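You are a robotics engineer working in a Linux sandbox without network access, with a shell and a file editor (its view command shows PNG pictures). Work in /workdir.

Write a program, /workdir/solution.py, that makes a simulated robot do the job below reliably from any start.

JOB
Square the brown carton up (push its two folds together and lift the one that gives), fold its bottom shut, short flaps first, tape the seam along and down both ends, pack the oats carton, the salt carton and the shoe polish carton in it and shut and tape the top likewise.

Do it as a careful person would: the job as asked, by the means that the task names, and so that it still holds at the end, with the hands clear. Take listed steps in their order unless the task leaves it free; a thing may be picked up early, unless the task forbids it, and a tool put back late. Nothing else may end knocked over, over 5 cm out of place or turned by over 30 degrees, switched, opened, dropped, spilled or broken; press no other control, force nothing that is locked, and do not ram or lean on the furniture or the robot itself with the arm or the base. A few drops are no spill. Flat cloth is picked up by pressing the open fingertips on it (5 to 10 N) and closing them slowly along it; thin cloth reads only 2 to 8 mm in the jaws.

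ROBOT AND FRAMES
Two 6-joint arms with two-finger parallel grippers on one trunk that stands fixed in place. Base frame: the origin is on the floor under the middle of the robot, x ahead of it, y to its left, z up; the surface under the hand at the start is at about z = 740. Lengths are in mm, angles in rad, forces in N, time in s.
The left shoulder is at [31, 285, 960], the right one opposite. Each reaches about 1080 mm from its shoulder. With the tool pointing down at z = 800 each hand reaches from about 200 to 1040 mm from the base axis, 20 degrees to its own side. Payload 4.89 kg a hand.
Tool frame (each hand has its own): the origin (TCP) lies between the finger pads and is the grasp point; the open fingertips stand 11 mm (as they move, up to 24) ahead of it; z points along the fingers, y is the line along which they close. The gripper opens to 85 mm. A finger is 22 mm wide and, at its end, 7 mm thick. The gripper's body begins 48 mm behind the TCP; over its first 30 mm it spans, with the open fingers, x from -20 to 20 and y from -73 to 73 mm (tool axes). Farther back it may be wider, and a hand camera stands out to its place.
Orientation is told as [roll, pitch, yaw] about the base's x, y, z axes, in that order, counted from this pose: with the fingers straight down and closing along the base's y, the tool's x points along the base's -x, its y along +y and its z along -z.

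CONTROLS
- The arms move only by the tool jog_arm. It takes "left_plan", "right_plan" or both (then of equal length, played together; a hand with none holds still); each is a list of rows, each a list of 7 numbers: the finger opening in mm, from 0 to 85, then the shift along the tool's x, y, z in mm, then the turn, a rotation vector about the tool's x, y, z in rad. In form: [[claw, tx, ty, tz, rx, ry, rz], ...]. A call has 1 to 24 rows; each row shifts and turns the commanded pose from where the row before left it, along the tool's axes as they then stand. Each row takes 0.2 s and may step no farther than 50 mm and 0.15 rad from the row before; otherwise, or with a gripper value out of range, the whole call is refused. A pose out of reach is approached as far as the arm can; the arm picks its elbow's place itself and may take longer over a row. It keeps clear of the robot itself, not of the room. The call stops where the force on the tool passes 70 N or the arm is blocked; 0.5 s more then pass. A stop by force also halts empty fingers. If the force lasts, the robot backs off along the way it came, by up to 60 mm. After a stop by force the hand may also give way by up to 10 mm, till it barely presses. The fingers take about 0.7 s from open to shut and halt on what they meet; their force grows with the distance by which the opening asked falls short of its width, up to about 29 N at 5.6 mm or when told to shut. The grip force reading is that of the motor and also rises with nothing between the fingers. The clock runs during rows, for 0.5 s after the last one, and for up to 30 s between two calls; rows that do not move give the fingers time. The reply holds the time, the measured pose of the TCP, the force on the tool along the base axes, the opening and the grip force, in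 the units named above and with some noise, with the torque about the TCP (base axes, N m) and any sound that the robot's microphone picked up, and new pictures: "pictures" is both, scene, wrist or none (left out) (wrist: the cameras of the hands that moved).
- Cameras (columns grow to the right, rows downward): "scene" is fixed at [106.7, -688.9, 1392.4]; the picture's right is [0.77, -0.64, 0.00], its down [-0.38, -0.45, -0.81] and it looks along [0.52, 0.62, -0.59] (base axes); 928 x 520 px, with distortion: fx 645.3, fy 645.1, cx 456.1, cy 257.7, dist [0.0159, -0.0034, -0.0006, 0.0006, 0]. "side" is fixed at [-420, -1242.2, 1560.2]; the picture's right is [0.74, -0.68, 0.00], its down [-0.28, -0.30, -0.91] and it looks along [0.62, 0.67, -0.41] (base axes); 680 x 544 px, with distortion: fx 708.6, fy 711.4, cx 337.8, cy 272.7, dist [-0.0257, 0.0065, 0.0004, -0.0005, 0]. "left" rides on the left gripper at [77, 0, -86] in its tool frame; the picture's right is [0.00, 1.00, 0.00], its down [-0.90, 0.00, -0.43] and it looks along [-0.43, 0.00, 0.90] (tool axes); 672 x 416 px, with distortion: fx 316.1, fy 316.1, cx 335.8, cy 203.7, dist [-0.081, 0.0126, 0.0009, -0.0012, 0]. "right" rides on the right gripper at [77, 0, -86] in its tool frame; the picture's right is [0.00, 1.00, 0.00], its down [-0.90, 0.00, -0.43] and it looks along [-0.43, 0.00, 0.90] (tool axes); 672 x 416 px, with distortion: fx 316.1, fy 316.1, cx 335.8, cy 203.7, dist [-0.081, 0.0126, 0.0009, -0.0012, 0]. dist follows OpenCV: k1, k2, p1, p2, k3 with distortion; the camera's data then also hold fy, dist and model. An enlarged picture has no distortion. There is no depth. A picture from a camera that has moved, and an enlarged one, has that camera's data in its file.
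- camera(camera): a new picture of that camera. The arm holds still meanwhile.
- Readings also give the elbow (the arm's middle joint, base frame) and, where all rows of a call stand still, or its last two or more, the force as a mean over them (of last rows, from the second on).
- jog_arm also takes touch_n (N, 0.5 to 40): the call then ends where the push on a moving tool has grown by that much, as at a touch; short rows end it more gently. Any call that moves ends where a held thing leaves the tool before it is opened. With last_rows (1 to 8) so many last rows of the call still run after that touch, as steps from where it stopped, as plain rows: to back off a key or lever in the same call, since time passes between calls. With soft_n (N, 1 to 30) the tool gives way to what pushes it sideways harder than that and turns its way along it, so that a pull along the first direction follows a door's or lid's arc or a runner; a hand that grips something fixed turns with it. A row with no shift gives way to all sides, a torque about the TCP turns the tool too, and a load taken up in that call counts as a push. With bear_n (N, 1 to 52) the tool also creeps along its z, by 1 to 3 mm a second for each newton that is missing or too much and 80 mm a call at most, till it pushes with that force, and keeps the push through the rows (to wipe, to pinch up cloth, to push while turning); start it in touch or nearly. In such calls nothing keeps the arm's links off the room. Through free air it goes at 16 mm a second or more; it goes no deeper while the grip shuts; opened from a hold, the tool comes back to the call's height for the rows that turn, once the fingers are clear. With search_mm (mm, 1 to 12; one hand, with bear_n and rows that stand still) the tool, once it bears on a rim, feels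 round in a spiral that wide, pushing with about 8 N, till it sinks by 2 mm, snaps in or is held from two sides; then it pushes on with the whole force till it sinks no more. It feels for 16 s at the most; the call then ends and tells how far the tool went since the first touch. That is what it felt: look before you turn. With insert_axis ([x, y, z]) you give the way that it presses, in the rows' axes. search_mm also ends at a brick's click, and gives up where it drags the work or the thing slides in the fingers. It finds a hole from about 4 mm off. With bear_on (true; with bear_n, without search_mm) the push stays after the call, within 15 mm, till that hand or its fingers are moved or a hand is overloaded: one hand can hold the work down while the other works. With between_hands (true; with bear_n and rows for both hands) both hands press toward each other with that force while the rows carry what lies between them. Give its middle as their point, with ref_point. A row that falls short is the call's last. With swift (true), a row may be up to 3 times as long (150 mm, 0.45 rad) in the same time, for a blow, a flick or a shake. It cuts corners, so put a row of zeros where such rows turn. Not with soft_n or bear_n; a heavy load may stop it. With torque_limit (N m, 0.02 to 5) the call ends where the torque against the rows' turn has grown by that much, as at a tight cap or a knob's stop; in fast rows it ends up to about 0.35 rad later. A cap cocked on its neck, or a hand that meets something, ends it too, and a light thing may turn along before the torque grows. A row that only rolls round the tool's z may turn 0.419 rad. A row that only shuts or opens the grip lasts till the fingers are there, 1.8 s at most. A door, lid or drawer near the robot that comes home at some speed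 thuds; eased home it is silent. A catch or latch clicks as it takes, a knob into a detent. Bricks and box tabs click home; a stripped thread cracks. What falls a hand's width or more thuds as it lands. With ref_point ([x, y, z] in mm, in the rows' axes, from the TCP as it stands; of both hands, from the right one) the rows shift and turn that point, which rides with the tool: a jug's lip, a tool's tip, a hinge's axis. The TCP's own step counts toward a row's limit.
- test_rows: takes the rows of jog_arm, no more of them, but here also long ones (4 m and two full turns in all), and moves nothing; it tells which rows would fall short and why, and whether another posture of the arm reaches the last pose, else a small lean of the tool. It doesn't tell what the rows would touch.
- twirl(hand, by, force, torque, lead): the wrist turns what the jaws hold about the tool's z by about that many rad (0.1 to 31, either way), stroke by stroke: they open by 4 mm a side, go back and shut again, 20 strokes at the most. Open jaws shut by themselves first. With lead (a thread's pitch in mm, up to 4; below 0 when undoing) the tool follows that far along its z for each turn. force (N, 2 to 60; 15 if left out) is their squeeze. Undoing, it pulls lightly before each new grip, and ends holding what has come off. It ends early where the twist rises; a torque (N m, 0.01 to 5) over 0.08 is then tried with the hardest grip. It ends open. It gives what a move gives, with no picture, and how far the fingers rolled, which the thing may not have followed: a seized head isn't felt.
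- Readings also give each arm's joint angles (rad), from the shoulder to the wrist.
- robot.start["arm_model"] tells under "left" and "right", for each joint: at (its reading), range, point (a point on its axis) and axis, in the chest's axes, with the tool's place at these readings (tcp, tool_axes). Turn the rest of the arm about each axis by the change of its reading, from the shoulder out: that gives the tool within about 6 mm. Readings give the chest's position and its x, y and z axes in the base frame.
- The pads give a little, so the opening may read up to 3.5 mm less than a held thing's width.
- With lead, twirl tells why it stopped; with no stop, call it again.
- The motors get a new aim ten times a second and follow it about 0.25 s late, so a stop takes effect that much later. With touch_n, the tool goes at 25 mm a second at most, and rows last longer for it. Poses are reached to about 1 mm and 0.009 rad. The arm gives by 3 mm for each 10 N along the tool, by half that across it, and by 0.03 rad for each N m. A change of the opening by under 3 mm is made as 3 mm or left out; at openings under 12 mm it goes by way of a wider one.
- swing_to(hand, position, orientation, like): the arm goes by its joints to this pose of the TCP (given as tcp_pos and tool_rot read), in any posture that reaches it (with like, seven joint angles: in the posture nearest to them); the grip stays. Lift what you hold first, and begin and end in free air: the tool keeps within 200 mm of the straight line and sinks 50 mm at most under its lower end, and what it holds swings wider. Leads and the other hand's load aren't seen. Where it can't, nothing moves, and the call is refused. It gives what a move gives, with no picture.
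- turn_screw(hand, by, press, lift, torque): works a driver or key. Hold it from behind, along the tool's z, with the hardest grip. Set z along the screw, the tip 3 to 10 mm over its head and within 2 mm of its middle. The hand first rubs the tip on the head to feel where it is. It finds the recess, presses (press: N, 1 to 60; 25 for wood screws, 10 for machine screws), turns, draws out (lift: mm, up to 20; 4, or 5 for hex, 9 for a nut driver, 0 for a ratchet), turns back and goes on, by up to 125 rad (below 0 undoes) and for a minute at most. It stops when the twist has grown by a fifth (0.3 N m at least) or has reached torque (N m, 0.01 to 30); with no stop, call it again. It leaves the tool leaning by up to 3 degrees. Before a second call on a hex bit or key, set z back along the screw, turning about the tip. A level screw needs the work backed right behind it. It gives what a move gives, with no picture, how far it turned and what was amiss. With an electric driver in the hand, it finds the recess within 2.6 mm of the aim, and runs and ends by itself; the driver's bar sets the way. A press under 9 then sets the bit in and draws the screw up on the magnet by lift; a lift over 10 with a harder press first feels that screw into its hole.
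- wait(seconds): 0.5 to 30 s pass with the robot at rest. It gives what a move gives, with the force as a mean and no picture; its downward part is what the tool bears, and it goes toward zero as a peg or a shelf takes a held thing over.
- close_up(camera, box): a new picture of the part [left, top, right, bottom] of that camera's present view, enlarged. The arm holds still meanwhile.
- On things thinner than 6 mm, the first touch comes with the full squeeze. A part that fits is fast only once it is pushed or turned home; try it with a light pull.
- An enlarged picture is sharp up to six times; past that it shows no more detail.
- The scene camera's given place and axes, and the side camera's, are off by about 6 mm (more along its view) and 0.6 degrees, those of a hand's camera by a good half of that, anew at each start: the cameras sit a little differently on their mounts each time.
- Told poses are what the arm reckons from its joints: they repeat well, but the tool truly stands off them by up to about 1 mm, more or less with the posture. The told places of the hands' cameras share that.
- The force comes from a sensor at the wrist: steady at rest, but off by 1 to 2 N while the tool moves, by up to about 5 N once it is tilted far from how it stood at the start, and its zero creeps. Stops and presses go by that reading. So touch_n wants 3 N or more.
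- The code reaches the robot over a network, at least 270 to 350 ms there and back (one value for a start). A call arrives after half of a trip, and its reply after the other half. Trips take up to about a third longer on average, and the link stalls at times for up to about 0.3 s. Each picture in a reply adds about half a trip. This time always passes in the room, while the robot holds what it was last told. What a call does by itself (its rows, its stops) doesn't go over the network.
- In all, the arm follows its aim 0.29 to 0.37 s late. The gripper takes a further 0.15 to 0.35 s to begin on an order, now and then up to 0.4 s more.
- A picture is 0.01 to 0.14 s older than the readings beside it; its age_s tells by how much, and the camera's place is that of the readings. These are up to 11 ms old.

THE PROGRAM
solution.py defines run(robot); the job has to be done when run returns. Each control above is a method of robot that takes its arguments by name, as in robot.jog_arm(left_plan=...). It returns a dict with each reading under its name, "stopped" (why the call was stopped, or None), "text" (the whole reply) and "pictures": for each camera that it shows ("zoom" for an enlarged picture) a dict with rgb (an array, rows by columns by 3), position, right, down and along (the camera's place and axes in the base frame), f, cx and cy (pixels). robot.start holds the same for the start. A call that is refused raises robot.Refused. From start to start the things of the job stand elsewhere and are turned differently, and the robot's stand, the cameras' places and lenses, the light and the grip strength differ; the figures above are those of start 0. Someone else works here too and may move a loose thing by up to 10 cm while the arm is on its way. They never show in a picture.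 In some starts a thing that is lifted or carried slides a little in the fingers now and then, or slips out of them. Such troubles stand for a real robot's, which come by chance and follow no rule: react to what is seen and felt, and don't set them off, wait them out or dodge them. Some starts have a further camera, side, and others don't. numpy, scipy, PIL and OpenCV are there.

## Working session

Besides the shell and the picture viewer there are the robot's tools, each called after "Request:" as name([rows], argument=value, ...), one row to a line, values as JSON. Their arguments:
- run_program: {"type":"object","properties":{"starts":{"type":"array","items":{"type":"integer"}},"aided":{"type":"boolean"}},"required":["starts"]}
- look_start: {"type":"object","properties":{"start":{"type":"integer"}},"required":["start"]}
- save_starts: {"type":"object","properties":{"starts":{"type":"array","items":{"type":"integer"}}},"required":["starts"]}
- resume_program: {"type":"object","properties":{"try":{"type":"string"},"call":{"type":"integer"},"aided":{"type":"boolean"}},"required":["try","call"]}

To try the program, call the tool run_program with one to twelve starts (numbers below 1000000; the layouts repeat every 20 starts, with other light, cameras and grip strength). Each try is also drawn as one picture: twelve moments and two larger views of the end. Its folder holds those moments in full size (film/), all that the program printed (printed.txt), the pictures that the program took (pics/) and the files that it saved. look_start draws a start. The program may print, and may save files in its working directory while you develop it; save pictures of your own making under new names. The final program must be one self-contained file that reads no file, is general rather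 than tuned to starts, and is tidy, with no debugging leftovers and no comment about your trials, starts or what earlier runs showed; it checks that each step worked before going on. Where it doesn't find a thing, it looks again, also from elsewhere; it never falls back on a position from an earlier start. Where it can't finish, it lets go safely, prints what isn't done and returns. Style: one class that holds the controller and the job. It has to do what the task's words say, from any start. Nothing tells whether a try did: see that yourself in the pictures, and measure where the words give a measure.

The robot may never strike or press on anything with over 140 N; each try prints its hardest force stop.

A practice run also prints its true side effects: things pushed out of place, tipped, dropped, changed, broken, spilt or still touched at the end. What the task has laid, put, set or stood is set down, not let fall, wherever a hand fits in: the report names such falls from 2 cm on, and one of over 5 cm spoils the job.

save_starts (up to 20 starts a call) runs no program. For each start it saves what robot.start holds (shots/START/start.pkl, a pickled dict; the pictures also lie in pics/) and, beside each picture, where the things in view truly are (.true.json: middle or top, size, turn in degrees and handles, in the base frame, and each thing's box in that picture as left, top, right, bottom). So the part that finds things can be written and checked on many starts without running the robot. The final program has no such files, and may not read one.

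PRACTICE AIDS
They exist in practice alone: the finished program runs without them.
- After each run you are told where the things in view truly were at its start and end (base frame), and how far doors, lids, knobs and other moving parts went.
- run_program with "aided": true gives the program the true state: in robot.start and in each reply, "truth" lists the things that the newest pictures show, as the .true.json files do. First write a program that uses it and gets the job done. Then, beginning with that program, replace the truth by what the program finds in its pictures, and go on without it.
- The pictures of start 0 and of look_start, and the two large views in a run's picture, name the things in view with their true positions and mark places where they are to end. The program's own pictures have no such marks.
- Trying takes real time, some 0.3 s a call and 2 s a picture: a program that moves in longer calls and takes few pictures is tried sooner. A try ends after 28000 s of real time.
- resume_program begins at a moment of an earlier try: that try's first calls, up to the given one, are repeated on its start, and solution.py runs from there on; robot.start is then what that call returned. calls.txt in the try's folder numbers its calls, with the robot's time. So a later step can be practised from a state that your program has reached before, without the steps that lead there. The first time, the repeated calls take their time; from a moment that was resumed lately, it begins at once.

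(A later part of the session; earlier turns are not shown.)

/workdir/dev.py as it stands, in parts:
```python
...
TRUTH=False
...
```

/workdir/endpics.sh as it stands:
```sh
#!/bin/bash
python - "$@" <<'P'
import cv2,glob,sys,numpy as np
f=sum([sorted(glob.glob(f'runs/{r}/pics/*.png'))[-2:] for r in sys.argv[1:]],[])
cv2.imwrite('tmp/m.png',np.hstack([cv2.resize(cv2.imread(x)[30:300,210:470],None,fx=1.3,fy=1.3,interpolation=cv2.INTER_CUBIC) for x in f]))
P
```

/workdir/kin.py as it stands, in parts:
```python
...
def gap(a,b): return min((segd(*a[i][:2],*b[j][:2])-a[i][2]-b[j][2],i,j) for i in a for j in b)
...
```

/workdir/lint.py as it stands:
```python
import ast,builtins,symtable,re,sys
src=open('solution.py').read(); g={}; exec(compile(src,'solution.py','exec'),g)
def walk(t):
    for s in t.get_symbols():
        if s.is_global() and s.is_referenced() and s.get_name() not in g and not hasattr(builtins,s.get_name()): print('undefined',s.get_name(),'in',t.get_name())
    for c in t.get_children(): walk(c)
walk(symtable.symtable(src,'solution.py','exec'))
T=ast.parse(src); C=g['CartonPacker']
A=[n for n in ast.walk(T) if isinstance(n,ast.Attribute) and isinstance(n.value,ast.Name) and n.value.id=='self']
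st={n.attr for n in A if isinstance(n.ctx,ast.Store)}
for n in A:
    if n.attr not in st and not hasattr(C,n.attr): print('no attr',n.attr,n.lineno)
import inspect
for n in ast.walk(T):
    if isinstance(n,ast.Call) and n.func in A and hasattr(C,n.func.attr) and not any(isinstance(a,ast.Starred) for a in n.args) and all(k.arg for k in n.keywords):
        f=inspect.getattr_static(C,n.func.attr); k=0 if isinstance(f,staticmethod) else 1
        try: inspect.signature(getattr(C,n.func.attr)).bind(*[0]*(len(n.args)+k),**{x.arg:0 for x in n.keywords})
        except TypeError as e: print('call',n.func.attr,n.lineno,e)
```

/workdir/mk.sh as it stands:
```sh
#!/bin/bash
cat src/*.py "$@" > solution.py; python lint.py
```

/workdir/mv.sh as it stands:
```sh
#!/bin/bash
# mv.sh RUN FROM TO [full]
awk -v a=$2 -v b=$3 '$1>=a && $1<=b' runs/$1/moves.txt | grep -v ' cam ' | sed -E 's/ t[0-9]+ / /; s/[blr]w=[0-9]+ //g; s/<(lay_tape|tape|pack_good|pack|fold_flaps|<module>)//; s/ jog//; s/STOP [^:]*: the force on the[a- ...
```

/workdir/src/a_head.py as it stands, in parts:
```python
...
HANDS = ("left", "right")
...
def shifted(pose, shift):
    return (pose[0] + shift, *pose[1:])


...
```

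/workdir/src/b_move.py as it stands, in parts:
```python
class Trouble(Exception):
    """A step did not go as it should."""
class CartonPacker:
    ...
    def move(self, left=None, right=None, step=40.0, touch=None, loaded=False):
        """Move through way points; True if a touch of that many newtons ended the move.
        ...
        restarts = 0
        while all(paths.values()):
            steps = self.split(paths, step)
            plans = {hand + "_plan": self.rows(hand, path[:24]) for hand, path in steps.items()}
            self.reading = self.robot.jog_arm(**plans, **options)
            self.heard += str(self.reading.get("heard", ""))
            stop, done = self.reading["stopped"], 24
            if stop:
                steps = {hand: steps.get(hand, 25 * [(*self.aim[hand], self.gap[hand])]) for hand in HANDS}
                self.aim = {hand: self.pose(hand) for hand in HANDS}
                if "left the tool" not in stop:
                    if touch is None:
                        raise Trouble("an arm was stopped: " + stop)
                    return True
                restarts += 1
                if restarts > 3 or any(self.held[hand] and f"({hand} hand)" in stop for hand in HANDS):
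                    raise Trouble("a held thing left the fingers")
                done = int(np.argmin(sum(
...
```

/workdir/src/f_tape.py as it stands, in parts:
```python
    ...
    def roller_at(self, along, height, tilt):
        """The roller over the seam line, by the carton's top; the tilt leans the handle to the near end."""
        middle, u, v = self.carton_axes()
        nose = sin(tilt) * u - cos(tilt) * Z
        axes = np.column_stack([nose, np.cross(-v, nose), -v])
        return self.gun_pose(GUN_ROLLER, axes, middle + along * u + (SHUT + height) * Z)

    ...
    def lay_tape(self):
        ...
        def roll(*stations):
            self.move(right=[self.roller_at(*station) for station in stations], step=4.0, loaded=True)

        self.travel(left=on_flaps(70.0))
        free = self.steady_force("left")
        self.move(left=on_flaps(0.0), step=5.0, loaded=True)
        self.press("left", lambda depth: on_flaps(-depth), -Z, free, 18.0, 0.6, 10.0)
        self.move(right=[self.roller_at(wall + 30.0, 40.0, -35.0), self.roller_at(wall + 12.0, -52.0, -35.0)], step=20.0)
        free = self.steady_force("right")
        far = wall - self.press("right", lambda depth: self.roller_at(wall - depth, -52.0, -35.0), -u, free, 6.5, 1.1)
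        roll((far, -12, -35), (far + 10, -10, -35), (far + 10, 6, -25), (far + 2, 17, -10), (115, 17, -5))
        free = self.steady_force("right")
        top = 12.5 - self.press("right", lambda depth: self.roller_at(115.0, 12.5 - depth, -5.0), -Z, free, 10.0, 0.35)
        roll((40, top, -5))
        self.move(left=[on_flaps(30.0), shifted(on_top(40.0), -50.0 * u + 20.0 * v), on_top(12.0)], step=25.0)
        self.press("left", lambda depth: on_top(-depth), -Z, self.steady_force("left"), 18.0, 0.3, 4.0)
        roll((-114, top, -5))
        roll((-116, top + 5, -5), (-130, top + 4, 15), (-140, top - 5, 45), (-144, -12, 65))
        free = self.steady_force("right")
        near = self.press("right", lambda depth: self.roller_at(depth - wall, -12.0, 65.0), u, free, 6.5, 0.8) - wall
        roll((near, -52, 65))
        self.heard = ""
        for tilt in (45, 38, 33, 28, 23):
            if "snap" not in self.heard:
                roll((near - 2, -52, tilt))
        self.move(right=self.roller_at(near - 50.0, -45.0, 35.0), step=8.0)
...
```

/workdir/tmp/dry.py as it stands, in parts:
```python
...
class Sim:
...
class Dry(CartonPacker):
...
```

Request:
run_program(starts=[4,25,46,67], aided=true)

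```text
start 4: the program crashed; ended at 297 s after 115 calls; force stops 0; side effects: order gun is still touched; picture: runs/039_start4/film.png
truly, at the start (base frame, mm): brown carton middle [695.0, -115.0, 742.0], turned -92.0 degrees; oats carton middle [840.0, 231.0, 760.0], turned -16.0 degrees; brown carton inside top [650.0, -114.0, 828.0], turned -92.0 degrees; salt carton middle [799.0, 119.0, 758.0], turned -76.0 degrees; shoe polish carton middle [538.0, 75.0, 755.0], turned 5.0 degrees; brown carton back bottom flap middle [595.0, -282.0, 752.0], turned to 0.0 degrees (shut 90.0, open 0.0); brown carton back wall middle [689.0, -285.0, 752.0], turned to 178.0 degrees (shut 90.0, open 0.0); brown carton right bottom flap middle [598.0, -317.0, 745.0], turned to -0.0 degrees (shut 90.0, open 0.0); brown carton right wall middle [688.0, -320.0, 745.0], turned to 2.0 degrees (shut 90.0, open 0.0); brown carton front bottom flap middle [601.0, -112.0, 742.0], turned to 0.0 degrees (shut 90.0, open 0.0); brown carton left bottom flap middle [606.0, -77.0, 749.0], turned to 0.0 degrees (shut 90.0, open 0.0); brown carton left wall middle [696.0, -80.0, 749.0], turned to 2.0 degrees (shut 90.0, open 0.0); eight tile middle [640.0, 460.0, 777.0], turned -90.0 degrees; brown carton back top flap middle [783.0, -288.0, 752.0], turned to 0.0 degrees (shut 90.0, open 0.0); seven tile middle [710.0, 460.0, 777.0], turned -90.0 degrees; brown carton right top flap middle [778.0, -323.0, 745.0], turned to -0.0 degrees (shut 90.0, open 0.0)
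truly, at the end (base frame, mm): brown carton middle [544.0, -241.0, 876.0], turned -46.0 degrees; oats carton middle [840.0, 231.0, 760.0], turned -16.0 degrees; brown carton inside top [607.0, -181.0, 921.0], turned -46.0 degrees; salt carton middle [799.0, 119.0, 758.0], turned -76.0 degrees; shoe polish carton middle [538.0, 75.0, 755.0], turned 5.0 degrees; brown carton left bottom flap middle [552.0, -124.0, 923.0], turned to 90.0 degrees (shut 90.0, open 0.0); red tape gun middle [680.0, -254.0, 1078.0], turned 138.0 degrees; brown carton back bottom flap middle [638.0, -150.0, 927.0], turned to 90.3 degrees (shut 90.0, open 0.0); brown carton front bottom flap middle [575.0, -211.0, 927.0], turned to 90.3 degrees (shut 90.0, open 0.0); brown carton left wall middle [522.0, -93.0, 876.0], turned to 90.0 degrees (shut 90.0, open 0.0); brown carton back wall middle [669.0, -120.0, 876.0], turned to 90.0 degrees (shut 90.0, open 0.0); brown carton right bottom flap middle [661.0, -237.0, 923.0], turned to 90.0 degrees (shut 90.0, open 0.0); brown carton left top flap middle [522.0, -93.0, 787.0], turned to 0.0 degrees (shut 90.0, open 0.0); brown carton right wall middle [692.0, -268.0, 876.0], turned to 90.0 degrees (shut 90.0, open 0.0); brown carton back top flap middle [669.0, -120.0, 783.0], turned to 0.1 degrees (shut 90.0, open 0.0); brown carton front top flap middle [545.0, -241.0, 783.0], turned to 0.8 degrees (shut 90.0, open 0.0)
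truly, parts that move: brown carton back bottom flap turns from 90 (shut) to 0 (open) degrees: 0 at the start, 0 to 90.3 on the way, 90.3 at the end; brown carton back wall turns from 90 (shut) to 0 (open) degrees: 178 at the start, 50.4 to 178 on the way, 90 at the end; brown carton right bottom flap turns from 90 (shut) to 0 (open) degrees: -0 at the start, -0 to 96.6 on the way, 90 at the end; brown carton right wall turns from 90 (shut) to 0 (open) degrees: 2 at the start, 2 to 129.6 on the way, 90 at the end; brown carton front bottom flap turns from 90 (shut) to 0 (open) degrees: 0 at the start, -0.8 to 90.3 on the way, 90.3 at the end; brown carton left bottom flap turns from 90 (shut) to 0 (open) degrees: 0 at the start, 0 to 95.9 on the way, 90 at the end; brown carton left wall turns from 90 (shut) to 0 (open) degrees: 2 at the start, 2 to 129.6 on the way, 90 at the end; brown carton back top flap turns from 90 (shut) to 0 (open) degrees: 0 at the start, -0.4 to 0.5 on the way, 0.1 at the end
survey 9; square 33; stand_bottom_up 47; fold_flaps 70; Traceback (most recent call last):
  File "<frozen runpy>", line 203, in _run_module_as_main
  File "<frozen runpy>", line 88, in _run_code
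  File "solution.py", line 1120, in run
    name(p) if callable(name) else getattr(p,name)()
                                   ~~~~~~~~~~~~~~~^^
  File "solution.py", line 992, in tape
    self.lay_tape()
    ~~~~~~~~~~~~~^^
  File "solution.py", line 951, in lay_tape
    self.move(left=[on_flaps(30.0), shifted(on_top(40.0), -50.0 * u + 20.0 * v), on_top(12.0)], step=25.0)
    ~~~~~~~~~^^^^^^^^^^^^^^^^^^^^^^^^^^^^^^^^^^^^^^^^^^^^^^^^^^^^^^^^^^^^^^^^^^^^^^^^^^^^^^^^^^^^^^^^^^^^^
  File "solution.py", line 236, in move
    done = int(np.argmin(sum(
                         ~~~^
        np.array([self.distance(pose, self.aim[hand]) for pose in path[:24]])
        ^^^^^^^^^^^^^^^^^^^^^^^^^^^^^^^^^^^^^^^^^^^^^^^^^^^^^^^^^^^^^^^^^^^^^
        for hand, path in steps.items())))
        ^^^^^^^^^^^^^^^^^^^^^^^^^^^^^^^^
ValueError: operands could not be broadcast together with shapes (13,) (24,)

start 25: the program crashed; ended at 273 s after 107 calls; force stops 0; side effects: order gun is still touched; picture: runs/039_start25/film.png
truly, at the start (base frame, mm): brown carton middle [700.0, -102.0, 742.0], turned -108.0 degrees; oats carton middle [782.0, 127.0, 760.0], turned 150.0 degrees; brown carton inside top [657.0, -88.0, 828.0], turned -108.0 degrees; salt carton middle [642.0, 154.0, 758.0], turned 13.0 degrees; shoe polish carton middle [513.0, 136.0, 755.0], turned 163.0 degrees; eight tile middle [640.0, 410.0, 777.0], turned -90.0 degrees; seven tile middle [710.0, 410.0, 777.0], turned -90.0 degrees; three tile middle [640.0, 460.0, 777.0], turned -90.0 degrees; six tile middle [710.0, 460.0, 777.0], turned -90.0 degrees; zero tile middle [640.0, 510.0, 777.0], turned -90.0 degrees; five tile middle [710.0, 510.0, 777.0], turned -90.0 degrees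; brown carton back wall middle [646.0, -263.0, 752.0], turned to 178.0 degrees (shut 90.0, open 0.0); brown carton right wall middle [635.0, -297.0, 745.0], turned to 2.0 degrees (shut 90.0, open 0.0); brown carton back top flap middle [735.0, -293.0, 752.0], turned to 0.0 degrees (shut 90.0, open 0.0); brown carton right top flap middle [721.0, -325.0, 745.0], turned to -0.0 degrees (shut 90.0, open 0.0); brown carton back bottom flap middle [557.0, -234.0, 752.0], turned to 0.0 degrees (shut 90.0, open 0.0)
truly, at the end (base frame, mm): brown carton middle [537.0, -241.0, 876.0], turned -45.0 degrees; oats carton middle [782.0, 127.0, 760.0], turned 150.0 degrees; brown carton inside top [598.0, -180.0, 921.0], turned -45.0 degrees; salt carton middle [642.0, 154.0, 758.0], turned 13.0 degrees; shoe polish carton middle [513.0, 136.0, 755.0], turned 163.0 degrees; brown carton left bottom flap middle [543.0, -124.0, 923.0], turned to 90.0 degrees (shut 90.0, open 0.0); red tape gun middle [671.0, -250.0, 1078.0], turned 132.0 degrees; brown carton back bottom flap middle [629.0, -149.0, 927.0], turned to 90.3 degrees (shut 90.0, open 0.0); brown carton front bottom flap middle [567.0, -211.0, 927.0], turned to 90.3 degrees (shut 90.0, open 0.0); brown carton left wall middle [512.0, -94.0, 876.0], turned to 89.8 degrees (shut 90.0, open 0.0); brown carton back wall middle [660.0, -119.0, 876.0], turned to 90.2 degrees (shut 90.0, open 0.0); brown carton right bottom flap middle [654.0, -236.0, 923.0], turned to 90.0 degrees (shut 90.0, open 0.0); brown carton left top flap middle [512.0, -94.0, 787.0], turned to -0.0 degrees (shut 90.0, open 0.0); brown carton right wall middle [685.0, -266.0, 876.0], turned to 89.8 degrees (shut 90.0, open 0.0); brown carton back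 top flap middle [660.0, -119.0, 783.0], turned to 0.6 degrees (shut 90.0, open 0.0); brown carton front top flap middle [537.0, -241.0, 783.0], turned to 1.2 degrees (shut 90.0, open 0.0)
truly, parts that move: brown carton back wall turns from 90 (shut) to 0 (open) degrees: 178 at the start, 51.3 to 178 on the way, 90.2 at the end; brown carton right wall turns from 90 (shut) to 0 (open) degrees: 2 at the start, 2 to 128.7 on the way, 89.8 at the end; brown carton back top flap turns from 90 (shut) to 0 (open) degrees: 0 at the start, -0.3 to 0.8 on the way, 0.6 at the end; brown carton right top flap turns from 90 (shut) to 0 (open) degrees: -0 at the start, -0 to -0 on the way, -0 at the end; brown carton back bottom flap turns from 90 (shut) to 0 (open) degrees: 0 at the start, 0 to 90.3 on the way, 90.3 at the end; brown carton right bottom flap turns from 90 (shut) to 0 (open) degrees: -0 at the start, -0 to 96.4 on the way, 90 at the end; brown carton left bottom flap turns from 90 (shut) to 0 (open) degrees: 0 at the start, 0 to 97.5 on the way, 90 at the end; brown carton front bottom flap turns from 90 (shut) to 0 (open) degrees: 0 at the start, -0.6 to 90.3 on the way, 90.3 at the end
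survey 9; square 26; stand_bottom_up 40; fold_flaps 63; Traceback (most recent call last):
  File "<frozen runpy>", line 203, in _run_module_as_main
  File "<frozen runpy>", line 88, in _run_code
  File "solution.py", line 1120, in run
    name(p) if callable(name) else getattr(p,name)()
                                   ~~~~~~~~~~~~~~~^^
  File "solution.py", line 992, in tape
    self.lay_tape()
    ~~~~~~~~~~~~~^^
  File "solution.py", line 951, in lay_tape
    self.move(left=[on_flaps(30.0), shifted(on_top(40.0), -50.0 * u + 20.0 * v), on_top(12.0)], step=25.0)
    ~~~~~~~~~^^^^^^^^^^^^^^^^^^^^^^^^^^^^^^^^^^^^^^^^^^^^^^^^^^^^^^^^^^^^^^^^^^^^^^^^^^^^^^^^^^^^^^^^^^^^^
  File "solution.py", line 236, in move
    done = int(np.argmin(sum(
                         ~~~^
        np.array([self.distance(pose, self.aim[hand]) for pose in path[:24]])
        ^^^^^^^^^^^^^^^^^^^^^^^^^^^^^^^^^^^^^^^^^^^^^^^^^^^^^^^^^^^^^^^^^^^^^
        for hand, path in steps.items())))
        ^^^^^^^^^^^^^^^^^^^^^^^^^^^^^^^^
ValueError: operands could not be broadcast together with shapes (13,) (24,)

start 46: the program crashed; ended at 276 s after 106 calls; force stops 0; side effects: order gun is still touched; picture: runs/039_start46/film.png
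truly, at the start (base frame, mm): brown carton middle [645.0, -230.0, 742.0], turned -90.0 degrees; oats carton middle [727.0, 35.0, 760.0], turned -97.0 degrees; brown carton inside top [600.0, -230.0, 828.0], turned -90.0 degrees; salt carton middle [844.0, 33.0, 758.0], turned 64.0 degrees; shoe polish carton middle [638.0, 44.0, 755.0], turned 102.0 degrees; brown carton back bottom flap middle [551.0, -400.0, 752.0], turned to 0.0 degrees (shut 90.0, open 0.0); brown carton right bottom flap middle [555.0, -435.0, 745.0], turned to -0.0 degrees (shut 90.0, open 0.0); seven tile middle [710.0, 310.0, 777.0], turned -90.0 degrees; eight tile middle [640.0, 310.0, 777.0], turned -90.0 degrees; brown carton back wall middle [645.0, -400.0, 752.0], turned to 178.0 degrees (shut 90.0, open 0.0); brown carton front bottom flap middle [551.0, -230.0, 742.0], turned to 0.0 degrees (shut 90.0, open 0.0); six tile middle [710.0, 360.0, 777.0], turned -90.0 degrees; three tile middle [640.0, 360.0, 777.0], turned -90.0 degrees; brown carton left bottom flap middle [555.0, -195.0, 749.0], turned to 0.0 degrees (shut 90.0, open 0.0); five tile middle [710.0, 410.0, 777.0], turned -90.0 degrees; zero tile middle [640.0, 410.0, 777.0], turned -90.0 degrees
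truly, at the end (base frame, mm): brown carton middle [275.0, -65.0, 92.0], turned -116.0 degrees; oats carton middle [727.0, 35.0, 760.0], turned -97.0 degrees; salt carton middle [844.0, 33.0, 758.0], turned 64.0 degrees; shoe polish carton middle [638.0, 44.0, 755.0], turned 102.0 degrees; red tape gun middle [670.0, -267.0, 1070.0], turned -157.0 degrees
truly, parts that move: brown carton back bottom flap turns from 90 (shut) to 0 (open) degrees: 0 at the start, 0 to 90.3 on the way, 90.3 at the end; brown carton right bottom flap turns from 90 (shut) to 0 (open) degrees: -0 at the start, -0 to 97.5 on the way, 90 at the end; brown carton back wall turns from 90 (shut) to 0 (open) degrees: 178 at the start, 50.7 to 178 on the way, 89.9 at the end; brown carton front bottom flap turns from 90 (shut) to 0 (open) degrees: 0 at the start, -0.5 to 90.3 on the way, 90.3 at the end; brown carton left bottom flap turns from 90 (shut) to 0 (open) degrees: 0 at the start, 0 to 97.4 on the way, 90 at the end; brown carton left wall turns from 90 (shut) to 0 (open) degrees: 2 at the start, 2 to 129.3 on the way, 90.1 at the end; brown carton right wall turns from 90 (shut) to 0 (open) degrees: 2 at the start, 2 to 90.1 on the way, 90.1 at the end; brown carton left top flap turns from 90 (shut) to 0 (open) degrees: 0 at the start, 0 to 0 on the way, -0 at the end
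survey 9; square 26; stand_bottom_up 41; fold_flaps 64; Traceback (most recent call last):
  File "<frozen runpy>", line 203, in _run_module_as_main
  File "<frozen runpy>", line 88, in _run_code
  File "solution.py", line 1120, in run
    name(p) if callable(name) else getattr(p,name)()
                                   ~~~~~~~~~~~~~~~^^
  File "solution.py", line 992, in tape
    self.lay_tape()
    ~~~~~~~~~~~~~^^
  File "solution.py", line 951, in lay_tape
    self.move(left=[on_flaps(30.0), shifted(on_top(40.0), -50.0 * u + 20.0 * v), on_top(12.0)], step=25.0)
    ~~~~~~~~~^^^^^^^^^^^^^^^^^^^^^^^^^^^^^^^^^^^^^^^^^^^^^^^^^^^^^^^^^^^^^^^^^^^^^^^^^^^^^^^^^^^^^^^^^^^^^
  File "solution.py", line 236, in move
    done = int(np.argmin(sum(
                         ~~~^
        np.array([self.distance(pose, self.aim[hand]) for pose in path[:24]])
        ^^^^^^^^^^^^^^^^^^^^^^^^^^^^^^^^^^^^^^^^^^^^^^^^^^^^^^^^^^^^^^^^^^^^^
        for hand, path in steps.items())))
        ^^^^^^^^^^^^^^^^^^^^^^^^^^^^^^^^
ValueError: operands could not be broadcast together with shapes (13,) (24,)

start 67: the program crashed; ended at 268 s after 105 calls; force stops 0; side effects: order gun is still touched; picture: runs/039_start67/film.png
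truly, at the start (base frame, mm): brown carton middle [645.0, -80.0, 742.0], turned -90.0 degrees; oats carton middle [693.0, 189.0, 760.0], turned -106.0 degrees; brown carton inside top [600.0, -80.0, 828.0], turned -90.0 degrees; salt carton middle [531.0, 269.0, 758.0], turned -70.0 degrees; shoe polish carton middle [530.0, 133.0, 755.0], turned 98.0 degrees; brown carton back bottom flap middle [551.0, -250.0, 752.0], turned to 0.0 degrees (shut 90.0, open 0.0); brown carton right bottom flap middle [555.0, -285.0, 745.0], turned to -0.0 degrees (shut 90.0, open 0.0); brown carton back wall middle [645.0, -250.0, 752.0], turned to 178.0 degrees (shut 90.0, open 0.0); brown carton right wall middle [645.0, -285.0, 745.0], turned to 2.0 degrees (shut 90.0, open 0.0); brown carton back top flap middle [739.0, -250.0, 752.0], turned to 0.0 degrees (shut 90.0, open 0.0); brown carton right top flap middle [735.0, -285.0, 745.0], turned to -0.0 degrees (shut 90.0, open 0.0); eight tile middle [640.0, 460.0, 777.0], turned -90.0 degrees; brown carton front bottom flap middle [551.0, -80.0, 742.0], turned to 0.0 degrees (shut 90.0, open 0.0); red tape gun middle [669.0, -521.0, 769.0], turned 10.0 degrees; brown carton left bottom flap middle [555.0, -45.0, 749.0], turned to 0.0 degrees (shut 90.0, open 0.0); seven tile middle [710.0, 460.0, 777.0], turned -90.0 degrees
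truly, at the end (base frame, mm): brown carton middle [535.0, -241.0, 876.0], turned -45.0 degrees; oats carton middle [693.0, 189.0, 760.0], turned -106.0 degrees; brown carton inside top [597.0, -180.0, 921.0], turned -45.0 degrees; salt carton middle [531.0, 269.0, 758.0], turned -70.0 degrees; shoe polish carton middle [530.0, 133.0, 755.0], turned 98.0 degrees; brown carton left bottom flap middle [541.0, -124.0, 923.0], turned to 90.0 degrees (shut 90.0, open 0.0); red tape gun middle [669.0, -250.0, 1077.0], turned 134.0 degrees; brown carton back bottom flap middle [628.0, -149.0, 927.0], turned to 90.3 degrees (shut 90.0, open 0.0); brown carton front bottom flap middle [566.0, -211.0, 927.0], turned to 90.3 degrees (shut 90.0, open 0.0); brown carton left wall middle [511.0, -94.0, 876.0], turned to 89.7 degrees (shut 90.0, open 0.0); brown carton back wall middle [659.0, -119.0, 876.0], turned to 90.3 degrees (shut 90.0, open 0.0); brown carton right bottom flap middle [653.0, -235.0, 923.0], turned to 90.0 degrees (shut 90.0, open 0.0); brown carton left top flap middle [511.0, -94.0, 787.0], turned to -0.0 degrees (shut 90.0, open 0.0); brown carton right wall middle [683.0, -266.0, 876.0], turned to 89.7 degrees (shut 90.0, open 0.0); brown carton back top flap middle [659.0, -119.0, 783.0], turned to 0.3 degrees (shut 90.0, open 0.0); brown carton front top flap middle [536.0, -240.0, 783.0], turned to 1.5 degrees (shut 90.0, open 0.0)
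truly, parts that move: brown carton back bottom flap turns from 90 (shut) to 0 (open) degrees: 0 at the start, 0 to 90.3 on the way, 90.3 at the end; brown carton right bottom flap turns from 90 (shut) to 0 (open) degrees: -0 at the start, -0 to 96.7 on the way, 90 at the end; brown carton back wall turns from 90 (shut) to 0 (open) degrees: 178 at the start, 50.8 to 178 on the way, 90.3 at the end; brown carton right wall turns from 90 (shut) to 0 (open) degrees: 2 at the start, 2 to 129.2 on the way, 89.7 at the end; brown carton back top flap turns from 90 (shut) to 0 (open) degrees: 0 at the start, -0.3 to 1.6 on the way, 0.3 at the end; brown carton right top flap turns from 90 (shut) to 0 (open) degrees: -0 at the start, -0 to -0 on the way, -0 at the end; brown carton front bottom flap turns from 90 (shut) to 0 (open) degrees: 0 at the start, -0.6 to 90.3 on the way, 90.3 at the end; brown carton left bottom flap turns from 90 (shut) to 0 (open) degrees: 0 at the start, 0 to 97.5 on the way, 90 at the end
survey 9; square 26; stand_bottom_up 40; fold_flaps 63; Traceback (most recent call last):
  File "<frozen runpy>", line 203, in _run_module_as_main
  File "<frozen runpy>", line 88, in _run_code
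  File "solution.py", line 1120, in run
    name(p) if callable(name) else getattr(p,name)()
                                   ~~~~~~~~~~~~~~~^^
  File "solution.py", line 992, in tape
    self.lay_tape()
    ~~~~~~~~~~~~~^^
  File "solution.py", line 951, in lay_tape
    self.move(left=[on_flaps(30.0), shifted(on_top(40.0), -50.0 * u + 20.0 * v), on_top(12.0)], step=25.0)
    ~~~~~~~~~^^^^^^^^^^^^^^^^^^^^^^^^^^^^^^^^^^^^^^^^^^^^^^^^^^^^^^^^^^^^^^^^^^^^^^^^^^^^^^^^^^^^^^^^^^^^^
  File "solution.py", line 236, in move
    done = int(np.argmin(sum(
                         ~~~^
        np.array([self.distance(pose, self.aim[hand]) for pose in path[:24]])
        ^^^^^^^^^^^^^^^^^^^^^^^^^^^^^^^^^^^^^^^^^^^^^^^^^^^^^^^^^^^^^^^^^^^^^
        for hand, path in steps.items())))
        ^^^^^^^^^^^^^^^^^^^^^^^^^^^^^^^^
ValueError: operands could not be broadcast together with shapes (13,) (24,)
```

```bash
cd /workdir && ./mv.sh 039_start46 65 106 | grep -v wai | sed -E 's/ F\[([^]]*)\]/ F\1/g' | cut -c1-135 | grep -v "press | l"
```

```text
65 travel<look | r[587 -747 1047] F-0.3 -0.3 0.7 g85/0 c[601. -190.5 876. ] y-45.0 
67 travel<fetch_gun | r[615 -707 1071] F-0.3 -0.1 1.7 g60/0 c[601. -190.5 876. ] y-45.0 
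68 travel<fetch_gun | r[622 -696 861] F-0.8 -0.4 2.1 g60/0 c[600.5 -190.5 876. ] y-45.0 
70 fetch_gun | r[622 -697 808] F-0.6 0.1 1.7 g60/0 c[600.5 -190.5 876. ] y-45.0 
71 fetch_gun | r[622 -697 771] F-0.7 0.3 1.4 g60/0 c[600.5 -190.5 876. ] y-45.0 
72 grip<fetch_gun | r[622 -697 771] F-0.9 0.4 1.8 g22/40 c[600.5 -190.5 876. ] y-45.0 
73 fetch_gun | r[622 -696 831] F-1. 0. -2.7 g22/40 c[600.5 -190.5 876. ] y-45.0 @red [669 -670 828 10 1]
74 swing_gun | r[596 -632 1170] F-0.7 -0.1 -2.5 g22/40 c[601. -190.5 876. ] y-45.0 @red [596 -586 1141 76 44]
75 swing_gun | r[754 -426 1194] F-0.4 -0.9 -2.9 g22/40 c[600.5 -190.5 876. ] y-45.0 @red [754 -423 1140 134 90]
76 swing_gun | r[803 -396 1199] F-1.1 -1. -3.4 g22/40 c[600.5 -190.5 876. ] y-45.0 @red [804 -393 1145 135 90]
78 travel<look | l[444 -32 1240] F-0.2 -0.8 -0.5 g85/0 c[600.5 -190.5 876. ] y-45.0 
79 see bottom up [602.3 -191. 877.1] y-45.4 sh90 [73.3 85.7 41.8 43.7] met 0.96 | c[600.5 -190.5 876. ] y-45.0 
80 travel | l[554 -143 1014] F-0.2 -0.1 -0.2 g85/0 c[600.5 -190.5 876. ] y-45.0 
82 lay_tape | l[554 -143 948] F1.4 -1.9 10.3 g87/4 c[601.5 -190. 876. ] y-45.0 
85 lay_tape | r[798 -390 1018] F-0.7 -1.3 -2.7 g22/40 c[601.5 -189.5 876. ] y-45.0 @red [791 -379 965 134 91]
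87 press | r[790 -384 1018] F-0.9 -1.8 -2.8 g22/40 c[601.5 -189.5 876. ] y-45.0 @red [782 -372 966 134 91]
89 press | r[786 -380 1019] F2. -4.3 -2.8 g22/40 c[601. -189.5 876. ] y-45.0 @red [779 -369 966 133 91]
91 press | r[784 -378 1019] F4. -5.3 -2.5 g22/40 c[601. -189.5 876. ] y-45.0 
93 roll | r[775 -369 1091] F-0.5 -1.2 -3.1 g22/39 c[601. -189.5 876. ] y-45.0 heard=rip @red [773 -363 1037 134 90]
94 roll | r[720 -312 1134] F-1.1 -0.8 -2.8 g22/40 c[601. -189.5 876. ] y-45.0 @red [731 -320 1082 131 90]
95 roll | r[715 -306 1135] F-0.6 -0.6 -2.5 g22/39 c[601. -189.5 876. ] y-45.0 @red [727 -315 1083 126 90]
97 press | r[714 -306 1131] F-0.8 -1.4 -1.6 g22/40 c[601. -189.5 876. ] y-45.0 @red [727 -315 1079 125 90]
99 press | r[715 -307 1129] F0.7 -2.1 0.4 g22/40 c[601. -189.5 876. ] y-45.0 heard=rip @red [728 -317 1077 119 90]
101 press | r[715 -307 1127] F1.7 -3.5 1.7 g22/40 c[601. -189.5 876. ] y-45.0 @red [728 -317 1076 113 90]
103 press | r[715 -307 1127] F2.4 -3.6 5.7 g22/40 c[601. -189.5 876. ] y-45.0 @red [728 -317 1075 110 91]
105 roll | r[665 -257 1131] F9.4 -8.8 7.9 g34/38 c[597.5 -189.5 876. ] y-46.0 @red [690 -280 1086 -58 81]
106 lay_tape | l[559 -135 974] F-0.8 -0.5 -1.4 g43/2 STOP row 3 (left hand): the held thing left the tool y-111.0 heard=snap @red [670 
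```

View /workdir/runs/039_start46/film.png

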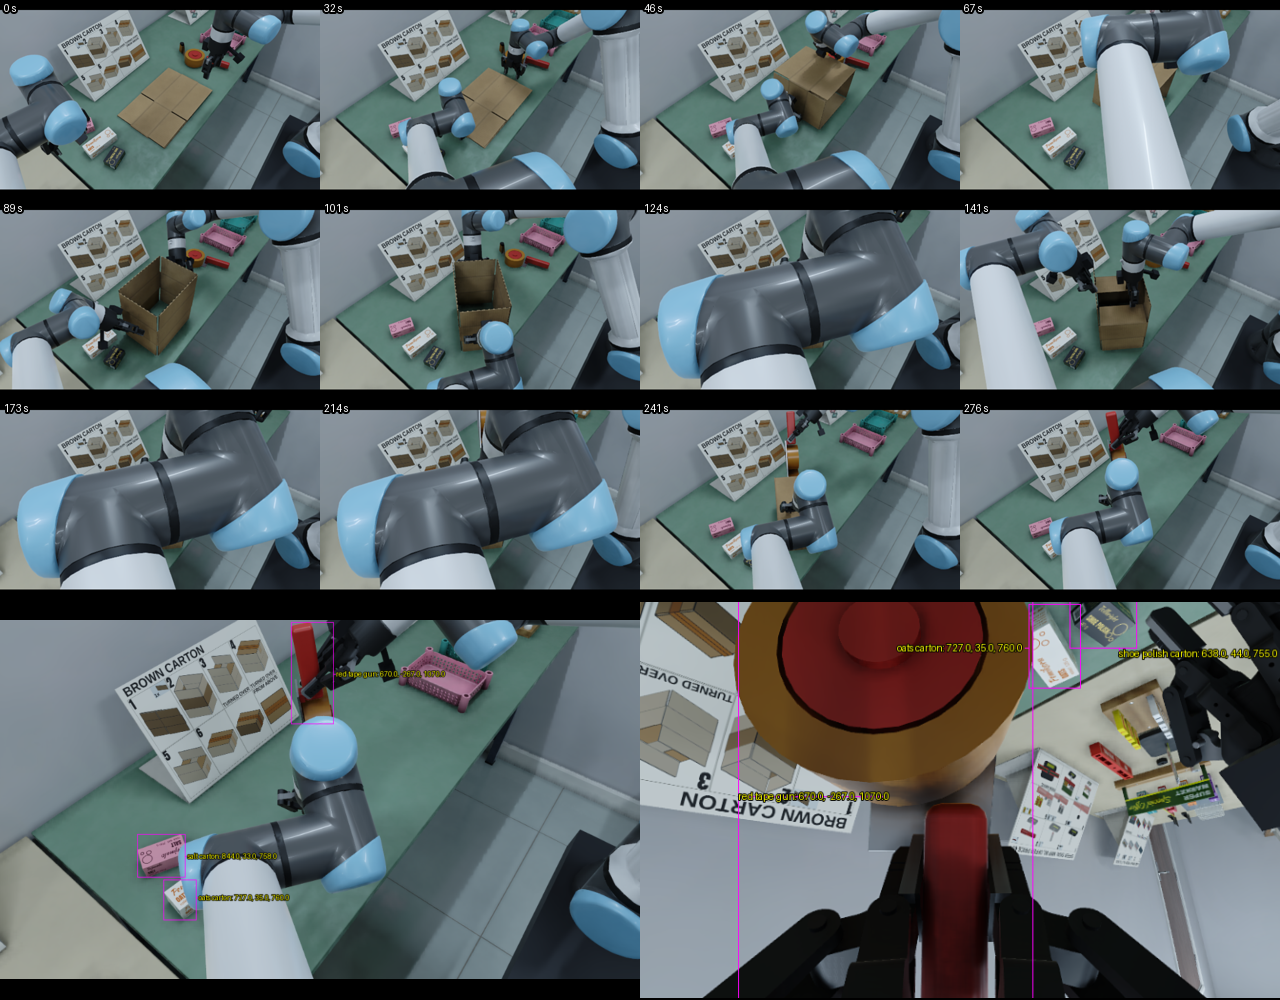

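```bash
cd /workdir && python - <<'E'
s=open('src/b_move.py').read()
s=s.replace('''                steps = {hand: steps.get(hand, 25 * [(*self.aim[hand], self.gap[hand])]) for hand in HANDS}
''','''                count = len(next(iter(steps.values())))
                steps = {hand: steps.get(hand, count * [(*self.aim[hand], self.gap[hand])]) for hand in HANDS}
''')
open('src/b_move.py','w').write(s)
s=open('src/f_tape.py').read()
s=s.replace('''            self.move(right=[self.roller_at(*station) for station in stations], step=4.0, loaded=True)
''','''            if self.move(right=[self.roller_at(*station) for station in stations], step=5.0, touch=9.0, loaded=True):
                raise Trouble("the roller has caught on the carton")
''')
s=s.replace("(far + 2, 17, -10), (115, 17, -5))","(far + 2, 18, -10), (100, 18, -5))").replace("self.roller_at(115.0, 12.5 - depth","self.roller_at(100.0, 12.5 - depth")
s=s.replace("roll((-114, top, -5))","roll((-100, top, -5))").replace("roll((-116, top + 5, -5), (-130, top + 4, 15)","roll((-104, top + 6, -5), (-130, top + 6, 15)")
open('src/f_tape.py','w').write(s)
E
cat > tmp/ut.py <<'E'
from dry import *
class S2(Sim):
    k=0
    def jog_arm(s,**a):
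        s.k+=1
        if s.k in(1,4):
            o=Sim.jog_arm(s,**{k:v[:2] for k,v in a.items() if 'plan' in k}); o['stopped']='stopped in row 3 (left hand): the held thing left the tool'; return o
        return Sim.jog_arm(s,**a)
r=S2(); p=r.p=Dry(r)
for d in (-100,-400):
    g=shifted(p.aim['left'],d*Y); p.move(left=g,step=8); print(r.k,p.aim['left'][0]-g[0])
E
(cd tmp; python ut.py); cat > t.py <<'E'
RESUME='/workdir/runs/039_start46/state64.pkl'; TRUTH=True
STEPS=['tape']
E
./mk.sh dev.py t.py
```

```text
2 [ 0. -0. -0.]Traceback (most recent call last):
  File "/workdir/tmp/ut.py", line 11, in <module>
    g=shifted(p.aim['left'],d*Y); p.move(left=g,step=8); print(r.k,p.aim['left'][0]-g[0])
                                  ~~~~~~^^^^^^^^^^^^^^^
  File "<string>", line 223, in move
  File "/workdir/tmp/ut.py", line 8, in jog_arm
    return Sim.jog_arm(s,**a)
           ~~~~~~~~~~~^^^^^^^
  File "/workdir/tmp/dry.py", line 34, in jog_arm
    if g[0]<12: s.note('arms %s/%s'%g[1:],g[0])
                ~~~~~~^^^^^^^^^^^^^^^^^^^^^^^^^
  File "/workdir/tmp/dry.py", line 14, in note
    k=(st[0].function,k); s.bad[k]=min(s.bad.get(k,999),v)
       ~~^^^
IndexError: list index out of range
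```

Request:
resume_program(try="039_start46", call=64, aided=true)

```text
start 46: the program ran to its end; ended at 291 s after 50 calls; force stops 0; side effects: order carton back bottom is still touched; order gun is still touched; picture: runs/040_start46/film.png
truly, at the start (base frame, mm): brown carton middle [645.0, -230.0, 742.0], turned -90.0 degrees; oats carton middle [727.0, 35.0, 760.0], turned -97.0 degrees; brown carton inside top [600.0, -230.0, 828.0], turned -90.0 degrees; salt carton middle [844.0, 33.0, 758.0], turned 64.0 degrees; shoe polish carton middle [638.0, 44.0, 755.0], turned 102.0 degrees; brown carton back bottom flap middle [551.0, -400.0, 752.0], turned to 0.0 degrees (shut 90.0, open 0.0); brown carton right bottom flap middle [555.0, -435.0, 745.0], turned to -0.0 degrees (shut 90.0, open 0.0); seven tile middle [710.0, 310.0, 777.0], turned -90.0 degrees; eight tile middle [640.0, 310.0, 777.0], turned -90.0 degrees; brown carton back wall middle [645.0, -400.0, 752.0], turned to 178.0 degrees (shut 90.0, open 0.0); brown carton front bottom flap middle [551.0, -230.0, 742.0], turned to 0.0 degrees (shut 90.0, open 0.0); six tile middle [710.0, 360.0, 777.0], turned -90.0 degrees; three tile middle [640.0, 360.0, 777.0], turned -90.0 degrees; brown carton left bottom flap middle [555.0, -195.0, 749.0], turned to 0.0 degrees (shut 90.0, open 0.0); five tile middle [710.0, 410.0, 777.0], turned -90.0 degrees; zero tile middle [640.0, 410.0, 777.0], turned -90.0 degrees
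truly, at the end (base frame, mm): brown carton middle [539.0, -251.0, 876.0], turned -45.0 degrees; oats carton middle [727.0, 35.0, 760.0], turned -97.0 degrees; brown carton inside top [600.0, -190.0, 921.0], turned -45.0 degrees; salt carton middle [844.0, 33.0, 758.0], turned 64.0 degrees; shoe polish carton middle [638.0, 44.0, 755.0], turned 102.0 degrees; brown carton back bottom flap middle [632.0, -159.0, 927.0], turned to 90.3 degrees (shut 90.0, open 0.0); red tape gun middle [600.0, -187.0, 1078.0], turned 127.0 degrees; brown carton back wall middle [662.0, -129.0, 876.0], turned to 90.2 degrees (shut 90.0, open 0.0); brown carton left bottom flap middle [545.0, -134.0, 923.0], turned to 90.0 degrees (shut 90.0, open 0.0); brown carton front bottom flap middle [569.0, -220.0, 927.0], turned to 90.3 degrees (shut 90.0, open 0.0); brown carton right bottom flap middle [656.0, -246.0, 923.0], turned to 90.0 degrees (shut 90.0, open 0.0); brown carton left wall middle [515.0, -103.0, 876.0], turned to 89.8 degrees (shut 90.0, open 0.0); brown carton back top flap middle [662.0, -129.0, 783.0], turned to 0.3 degrees (shut 90.0, open 0.0); brown carton right wall middle [686.0, -276.0, 876.0], turned to 89.8 degrees (shut 90.0, open 0.0); brown carton left top flap middle [515.0, -103.0, 787.0], turned to -0.0 degrees (shut 90.0, open 0.0); brown carton right top flap middle [686.0, -277.0, 787.0], turned to -0.0 degrees (shut 90.0, open 0.0)
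truly, parts that move: brown carton back bottom flap turns from 90 (shut) to 0 (open) degrees: 0 at the start, 0 to 90.3 on the way, 90.3 at the end; brown carton right bottom flap turns from 90 (shut) to 0 (open) degrees: -0 at the start, -0 to 97.5 on the way, 90 at the end; brown carton back wall turns from 90 (shut) to 0 (open) degrees: 178 at the start, 50.7 to 178 on the way, 90.2 at the end; brown carton front bottom flap turns from 90 (shut) to 0 (open) degrees: 0 at the start, -0.5 to 90.3 on the way, 90.3 at the end; brown carton left bottom flap turns from 90 (shut) to 0 (open) degrees: 0 at the start, 0 to 97.4 on the way, 90 at the end; brown carton left wall turns from 90 (shut) to 0 (open) degrees: 2 at the start, 2 to 129.3 on the way, 89.8 at the end; brown carton left top flap turns from 90 (shut) to 0 (open) degrees: 0 at the start, 0 to 0 on the way, -0 at the end; brown carton back top flap turns from 90 (shut) to 0 (open) degrees: 0 at the start, -0.2 to 0.6 on the way, 0.3 at the end
FAILED 114 the roller has caught on the carton ['tape', 'lay_tape', 'roll']
```

```bash
cd /workdir && r=$(ls runs | tail -1); ./mv.sh $r 85 150 | grep "roll\|heard\|press | r" | sed -E 's/ c\[[^]]*\] y-4[0-9.]*//' | cut -c1-120 | head -40; ./endpics.sh $r
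```

```text
89 press | r[790 -384 1017] F[-0.8 -1.2 -3. ] g22/39 @red [783 -371 964 133 91]
91 press | r[787 -381 1018] F[3. -4.9 -2.7] g22/40 @red [780 -369 966 133 91]
93 press | r[786 -380 1018] F[3.6 -5.5 -2.9] g22/40 
95 roll | r[765 -358 1104] F[-0.8 -1.2 -3.2] g22/40 heard=rip @red [766 -355 1050 133 90]
96 roll | r[704 -296 1136] F[-0.9 -1. -2.7] g22/40 @red [716 -304 1084 128 90]
98 press | r[704 -296 1131] F[-0.8 -0.8 -0.6] g22/40 heard=rip @red [716 -303 1079 128 90]
100 press | r[704 -296 1131] F[-0.2 -1. 4.3] g22/40 
102 press | r[704 -296 1131] F[0. -1.2 6.8] g22/40 
104 roll | r[662 -254 1131] F[0.9 -1.6 7.6] g22/40 heard=rip, rip @red [674 -261 1078 127 90]
114 roll | r[587 -180 1130] F[-0.9 -1.1 -0.7] g22/39 TOUCH [600.5 -189.5 876. ] y-45.0 heard=rip, rip, rip @red [600 -18
```

View /workdir/tmp/m.png

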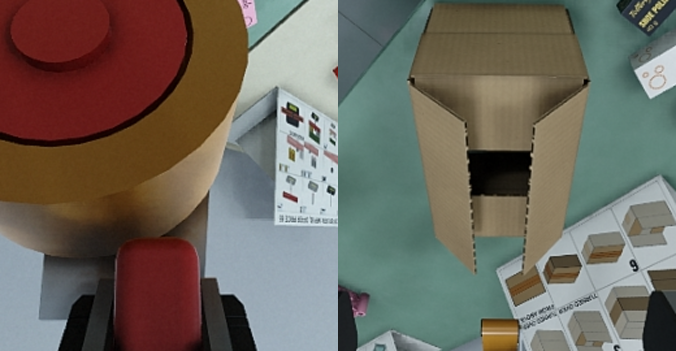

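```bash
cd /workdir && python - <<'E'
s=open('src/f_tape.py').read()
s=s.replace('''            if self.move(right=[self.roller_at(*station) for station in stations], step=5.0, touch=9.0, loaded=True):
''','''            self.move(right=[self.roller_at(*station) for station in stations], step=5.0, loaded=True)
            if self.reading["right_finger_gap"] > 26.0:
''')
s=s.replace("(far + 10, 6, -25), (far + 2, 18, -10), (100, 18, -5))","(far + 10, 6, -30), (far + 2, 19, -20), (104, 19, -20))")
s=s.replace("self.roller_at(100.0, 12.5 - depth, -5.0), -Z, free, 10.0, 0.35)","self.roller_at(104.0, 12.5 - depth, -20.0), -Z, free, 9.0, 0.55)")
s=s.replace("roll((40, top, -5))","roll((40, top, -20))").replace("roll((-100, top, -5))","roll((-102, top, -20))")
s=s.replace("roll((-104, top + 6, -5), (-130, top + 6, 15), (-140, top - 5, 45)","roll((-106, top + 9, -20), (-130, top + 9, 10), (-142, top - 2, 45)")
open('src/f_tape.py','w').write(s)
E
sed -i 's/st\[0\].function,k/st[0].function if st else "",k/' tmp/dry.py; (cd tmp; python ut.py); cat > t.py <<'E'
RESUME='/workdir/runs/039_start46/state64.pkl'; TRUTH=True
STEPS=['tape','stand_upright','pack','fold_flaps','tape']
E
./mk.sh dev.py t.py
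```

```text
2 [ 0. -0. -0.]
6 [ 0. -0. -0.]
```

Request:
resume_program(try="039_start46", call=64, aided=true)

```text
start 46: the program ran to its end; ended at 506 s after 133 calls; force stops 0; side effects: none; picture: runs/041_start46/film.png
truly, at the start (base frame, mm): brown carton middle [645.0, -230.0, 742.0], turned -90.0 degrees; oats carton middle [727.0, 35.0, 760.0], turned -97.0 degrees; brown carton inside top [600.0, -230.0, 828.0], turned -90.0 degrees; salt carton middle [844.0, 33.0, 758.0], turned 64.0 degrees; shoe polish carton middle [638.0, 44.0, 755.0], turned 102.0 degrees; brown carton back bottom flap middle [551.0, -400.0, 752.0], turned to 0.0 degrees (shut 90.0, open 0.0); brown carton right bottom flap middle [555.0, -435.0, 745.0], turned to -0.0 degrees (shut 90.0, open 0.0); seven tile middle [710.0, 310.0, 777.0], turned -90.0 degrees; eight tile middle [640.0, 310.0, 777.0], turned -90.0 degrees; brown carton back wall middle [645.0, -400.0, 752.0], turned to 178.0 degrees (shut 90.0, open 0.0); brown carton front bottom flap middle [551.0, -230.0, 742.0], turned to 0.0 degrees (shut 90.0, open 0.0); six tile middle [710.0, 360.0, 777.0], turned -90.0 degrees; three tile middle [640.0, 360.0, 777.0], turned -90.0 degrees; brown carton left bottom flap middle [555.0, -195.0, 749.0], turned to 0.0 degrees (shut 90.0, open 0.0); five tile middle [710.0, 410.0, 777.0], turned -90.0 degrees; zero tile middle [640.0, 410.0, 777.0], turned -90.0 degrees
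truly, at the end (base frame, mm): brown carton middle [662.0, -128.0, 793.0], turned -45.0 degrees; oats carton middle [540.0, -136.0, 767.0], turned -137.0 degrees; brown carton inside top [601.0, -189.0, 748.0], turned -45.0 degrees; salt carton middle [843.0, 36.0, 758.0], turned 62.0 degrees; shoe polish carton middle [638.0, 44.0, 755.0], turned 102.0 degrees; brown carton front top flap middle [662.0, -128.0, 886.0], turned to -0.5 degrees (shut 90.0, open 0.0); brown carton back top flap middle [540.0, -251.0, 886.0], turned to 0.5 degrees (shut 90.0, open 0.0); seven tile middle [710.0, 310.0, 777.0], turned -90.0 degrees; brown carton front bottom flap middle [632.0, -158.0, 742.0], turned to 90.0 degrees (shut 90.0, open 0.0); brown carton right top flap middle [687.0, -275.0, 882.0], turned to -0.0 degrees (shut 90.0, open 0.0); brown carton left top flap middle [514.0, -103.0, 882.0], turned to -0.0 degrees (shut 90.0, open 0.0); eight tile middle [640.0, 310.0, 777.0], turned -90.0 degrees; six tile middle [710.0, 360.0, 777.0], turned -90.0 degrees; brown carton right wall middle [687.0, -275.0, 792.0], turned to 89.9 degrees (shut 90.0, open 0.0); brown carton left wall middle [515.0, -103.0, 792.0], turned to 89.9 degrees (shut 90.0, open 0.0); brown carton back wall middle [540.0, -251.0, 792.0], turned to 90.1 degrees (shut 90.0, open 0.0)
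truly, parts that move: brown carton back bottom flap turns from 90 (shut) to 0 (open) degrees: 0 at the start, 0 to 90.3 on the way, 90 at the end; brown carton right bottom flap turns from 90 (shut) to 0 (open) degrees: -0 at the start, -0 to 90 on the way, 89.7 at the end; brown carton back wall turns from 90 (shut) to 0 (open) degrees: 178 at the start, 90.1 to 178 on the way, 90.1 at the end; brown carton front bottom flap turns from 90 (shut) to 0 (open) degrees: 0 at the start, 0 to 90.3 on the way, 90 at the end; brown carton left bottom flap turns from 90 (shut) to 0 (open) degrees: 0 at the start, 0 to 90 on the way, 89.7 at the end; brown carton left wall turns from 90 (shut) to 0 (open) degrees: 89.8 at the start, 89.8 to 90 on the way, 89.9 at the end; brown carton right wall turns from 90 (shut) to 0 (open) degrees: 89.8 at the start, 89.8 to 89.9 on the way, 89.9 at the end; brown carton right top flap turns from 90 (shut) to 0 (open) degrees: -0 at the start, -0 to -0 on the way, -0 at the end
  tape 139 True
tape 139; stand_upright 163; FAILED 197 a held thing left the fingers ['pack', 'pack_good', 'travel', 'move']
```

```bash
cd /workdir && r=$(ls runs | tail -1); ./mv.sh $r 85 150 | grep "roll\|heard" | sed -E 's/ c\[[^]]*\] y-4[0-9.]*//; s/@red.*//' | cut -c1-120 | head -40; ./mv.sh $r 160 260 | grep "pack_good\|grip\|feel" | sed -E 's/ c\[[^]]*\] y-4[0-9.]*//' | cut -c1-120 | head -40;  ./endpics.sh $r
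```

```text
95 roll | r[768 -360 1104] F[-0.6 -1.2 -2.9] g22/40 heard=rip, rip 
96 roll | r[740 -332 1117] F[-0.9 -1.4 -3.5] g22/39 
100 press | r[740 -333 1110] F[-0.3 -1.3 4. ] g22/40 heard=rip
102 roll | r[694 -286 1110] F[0.2 -1.9 4.5] g22/40 heard=rip, rip 
112 roll | r[613 -204 1110] F[1.4 -3.4 15.2] g22/40 heard=rip, rip, rip 
113 roll | r[595 -186 1110] F[1.9 -3.5 14.6] g22/39 heard=rip 
114 roll | r[516 -106 1130] F[-1.1 0.4 2.2] g22/40 
115 roll | r[440 -29 1095] F[-4.6 2.5 1.9] g22/40 heard=rip 
116 roll | r[389 22 1012] F[-1.8 -0.1 -0.8] g22/40 
118 press | r[392 19 1014] F[-8.6 6.3 1.2] g22/40 heard=rip 
124 roll | r[392 19 974] F[-8.2 6.2 0.8] g22/40 heard=rip 
125 roll | r[424 -13 1021] F[-2.9 1.8 -2.7] g22/40 
126 roll | r[437 -27 1035] F[-4.4 3. -1.9] g22/40 heard=snap 
173 grip<take_good | l[727 23 768] F[0.1 0. 2.2] g52/9 
176 pack_good | l[562 -176 863] F[0.1 0.1 -1.6] g52/9 @oats[571 -167 855 -134 0]
177 pack_good | l[563 -176 790] F[0. 0. -1.6] g52/9 @oats[571 -167 782 -135 0]
178 feel_down | l[562 -176 775] F[0.2 -0.1 0.7] g52/10 TOUCH [601. -189. 792.] y-45.0 @oats[571 -167 767 -135 0]
179 grip | l[562 -176 775] F[0.4 -0.1 0. ] g67/0 
180 pack_good | l[564 -175 829] F[-0.4 0. -0.5] g67/0 
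181 pack_good | l[605 -209 829] F[-0.1 0.4 -0.7] g0/31 
182 pack_good | l[564 -169 788] F[-0.5 -0.8 -0.5] g0/31 @oats[540 -136 767 -137 0]
183 pack_good | l[572 -184 829] F[-0.3 0.3 -1. ] g0/31 
184 pack_good | l[590 -203 981] F[-0.6 -0.2 -1. ] g0/31 
185 pack_good | l[590 -203 1009] F[-0.2 -0.1 -1. ] g85/0 
196 grip<take_good | l[850 46 768] F[0.1 0.2 -0.2] g52/23 
```

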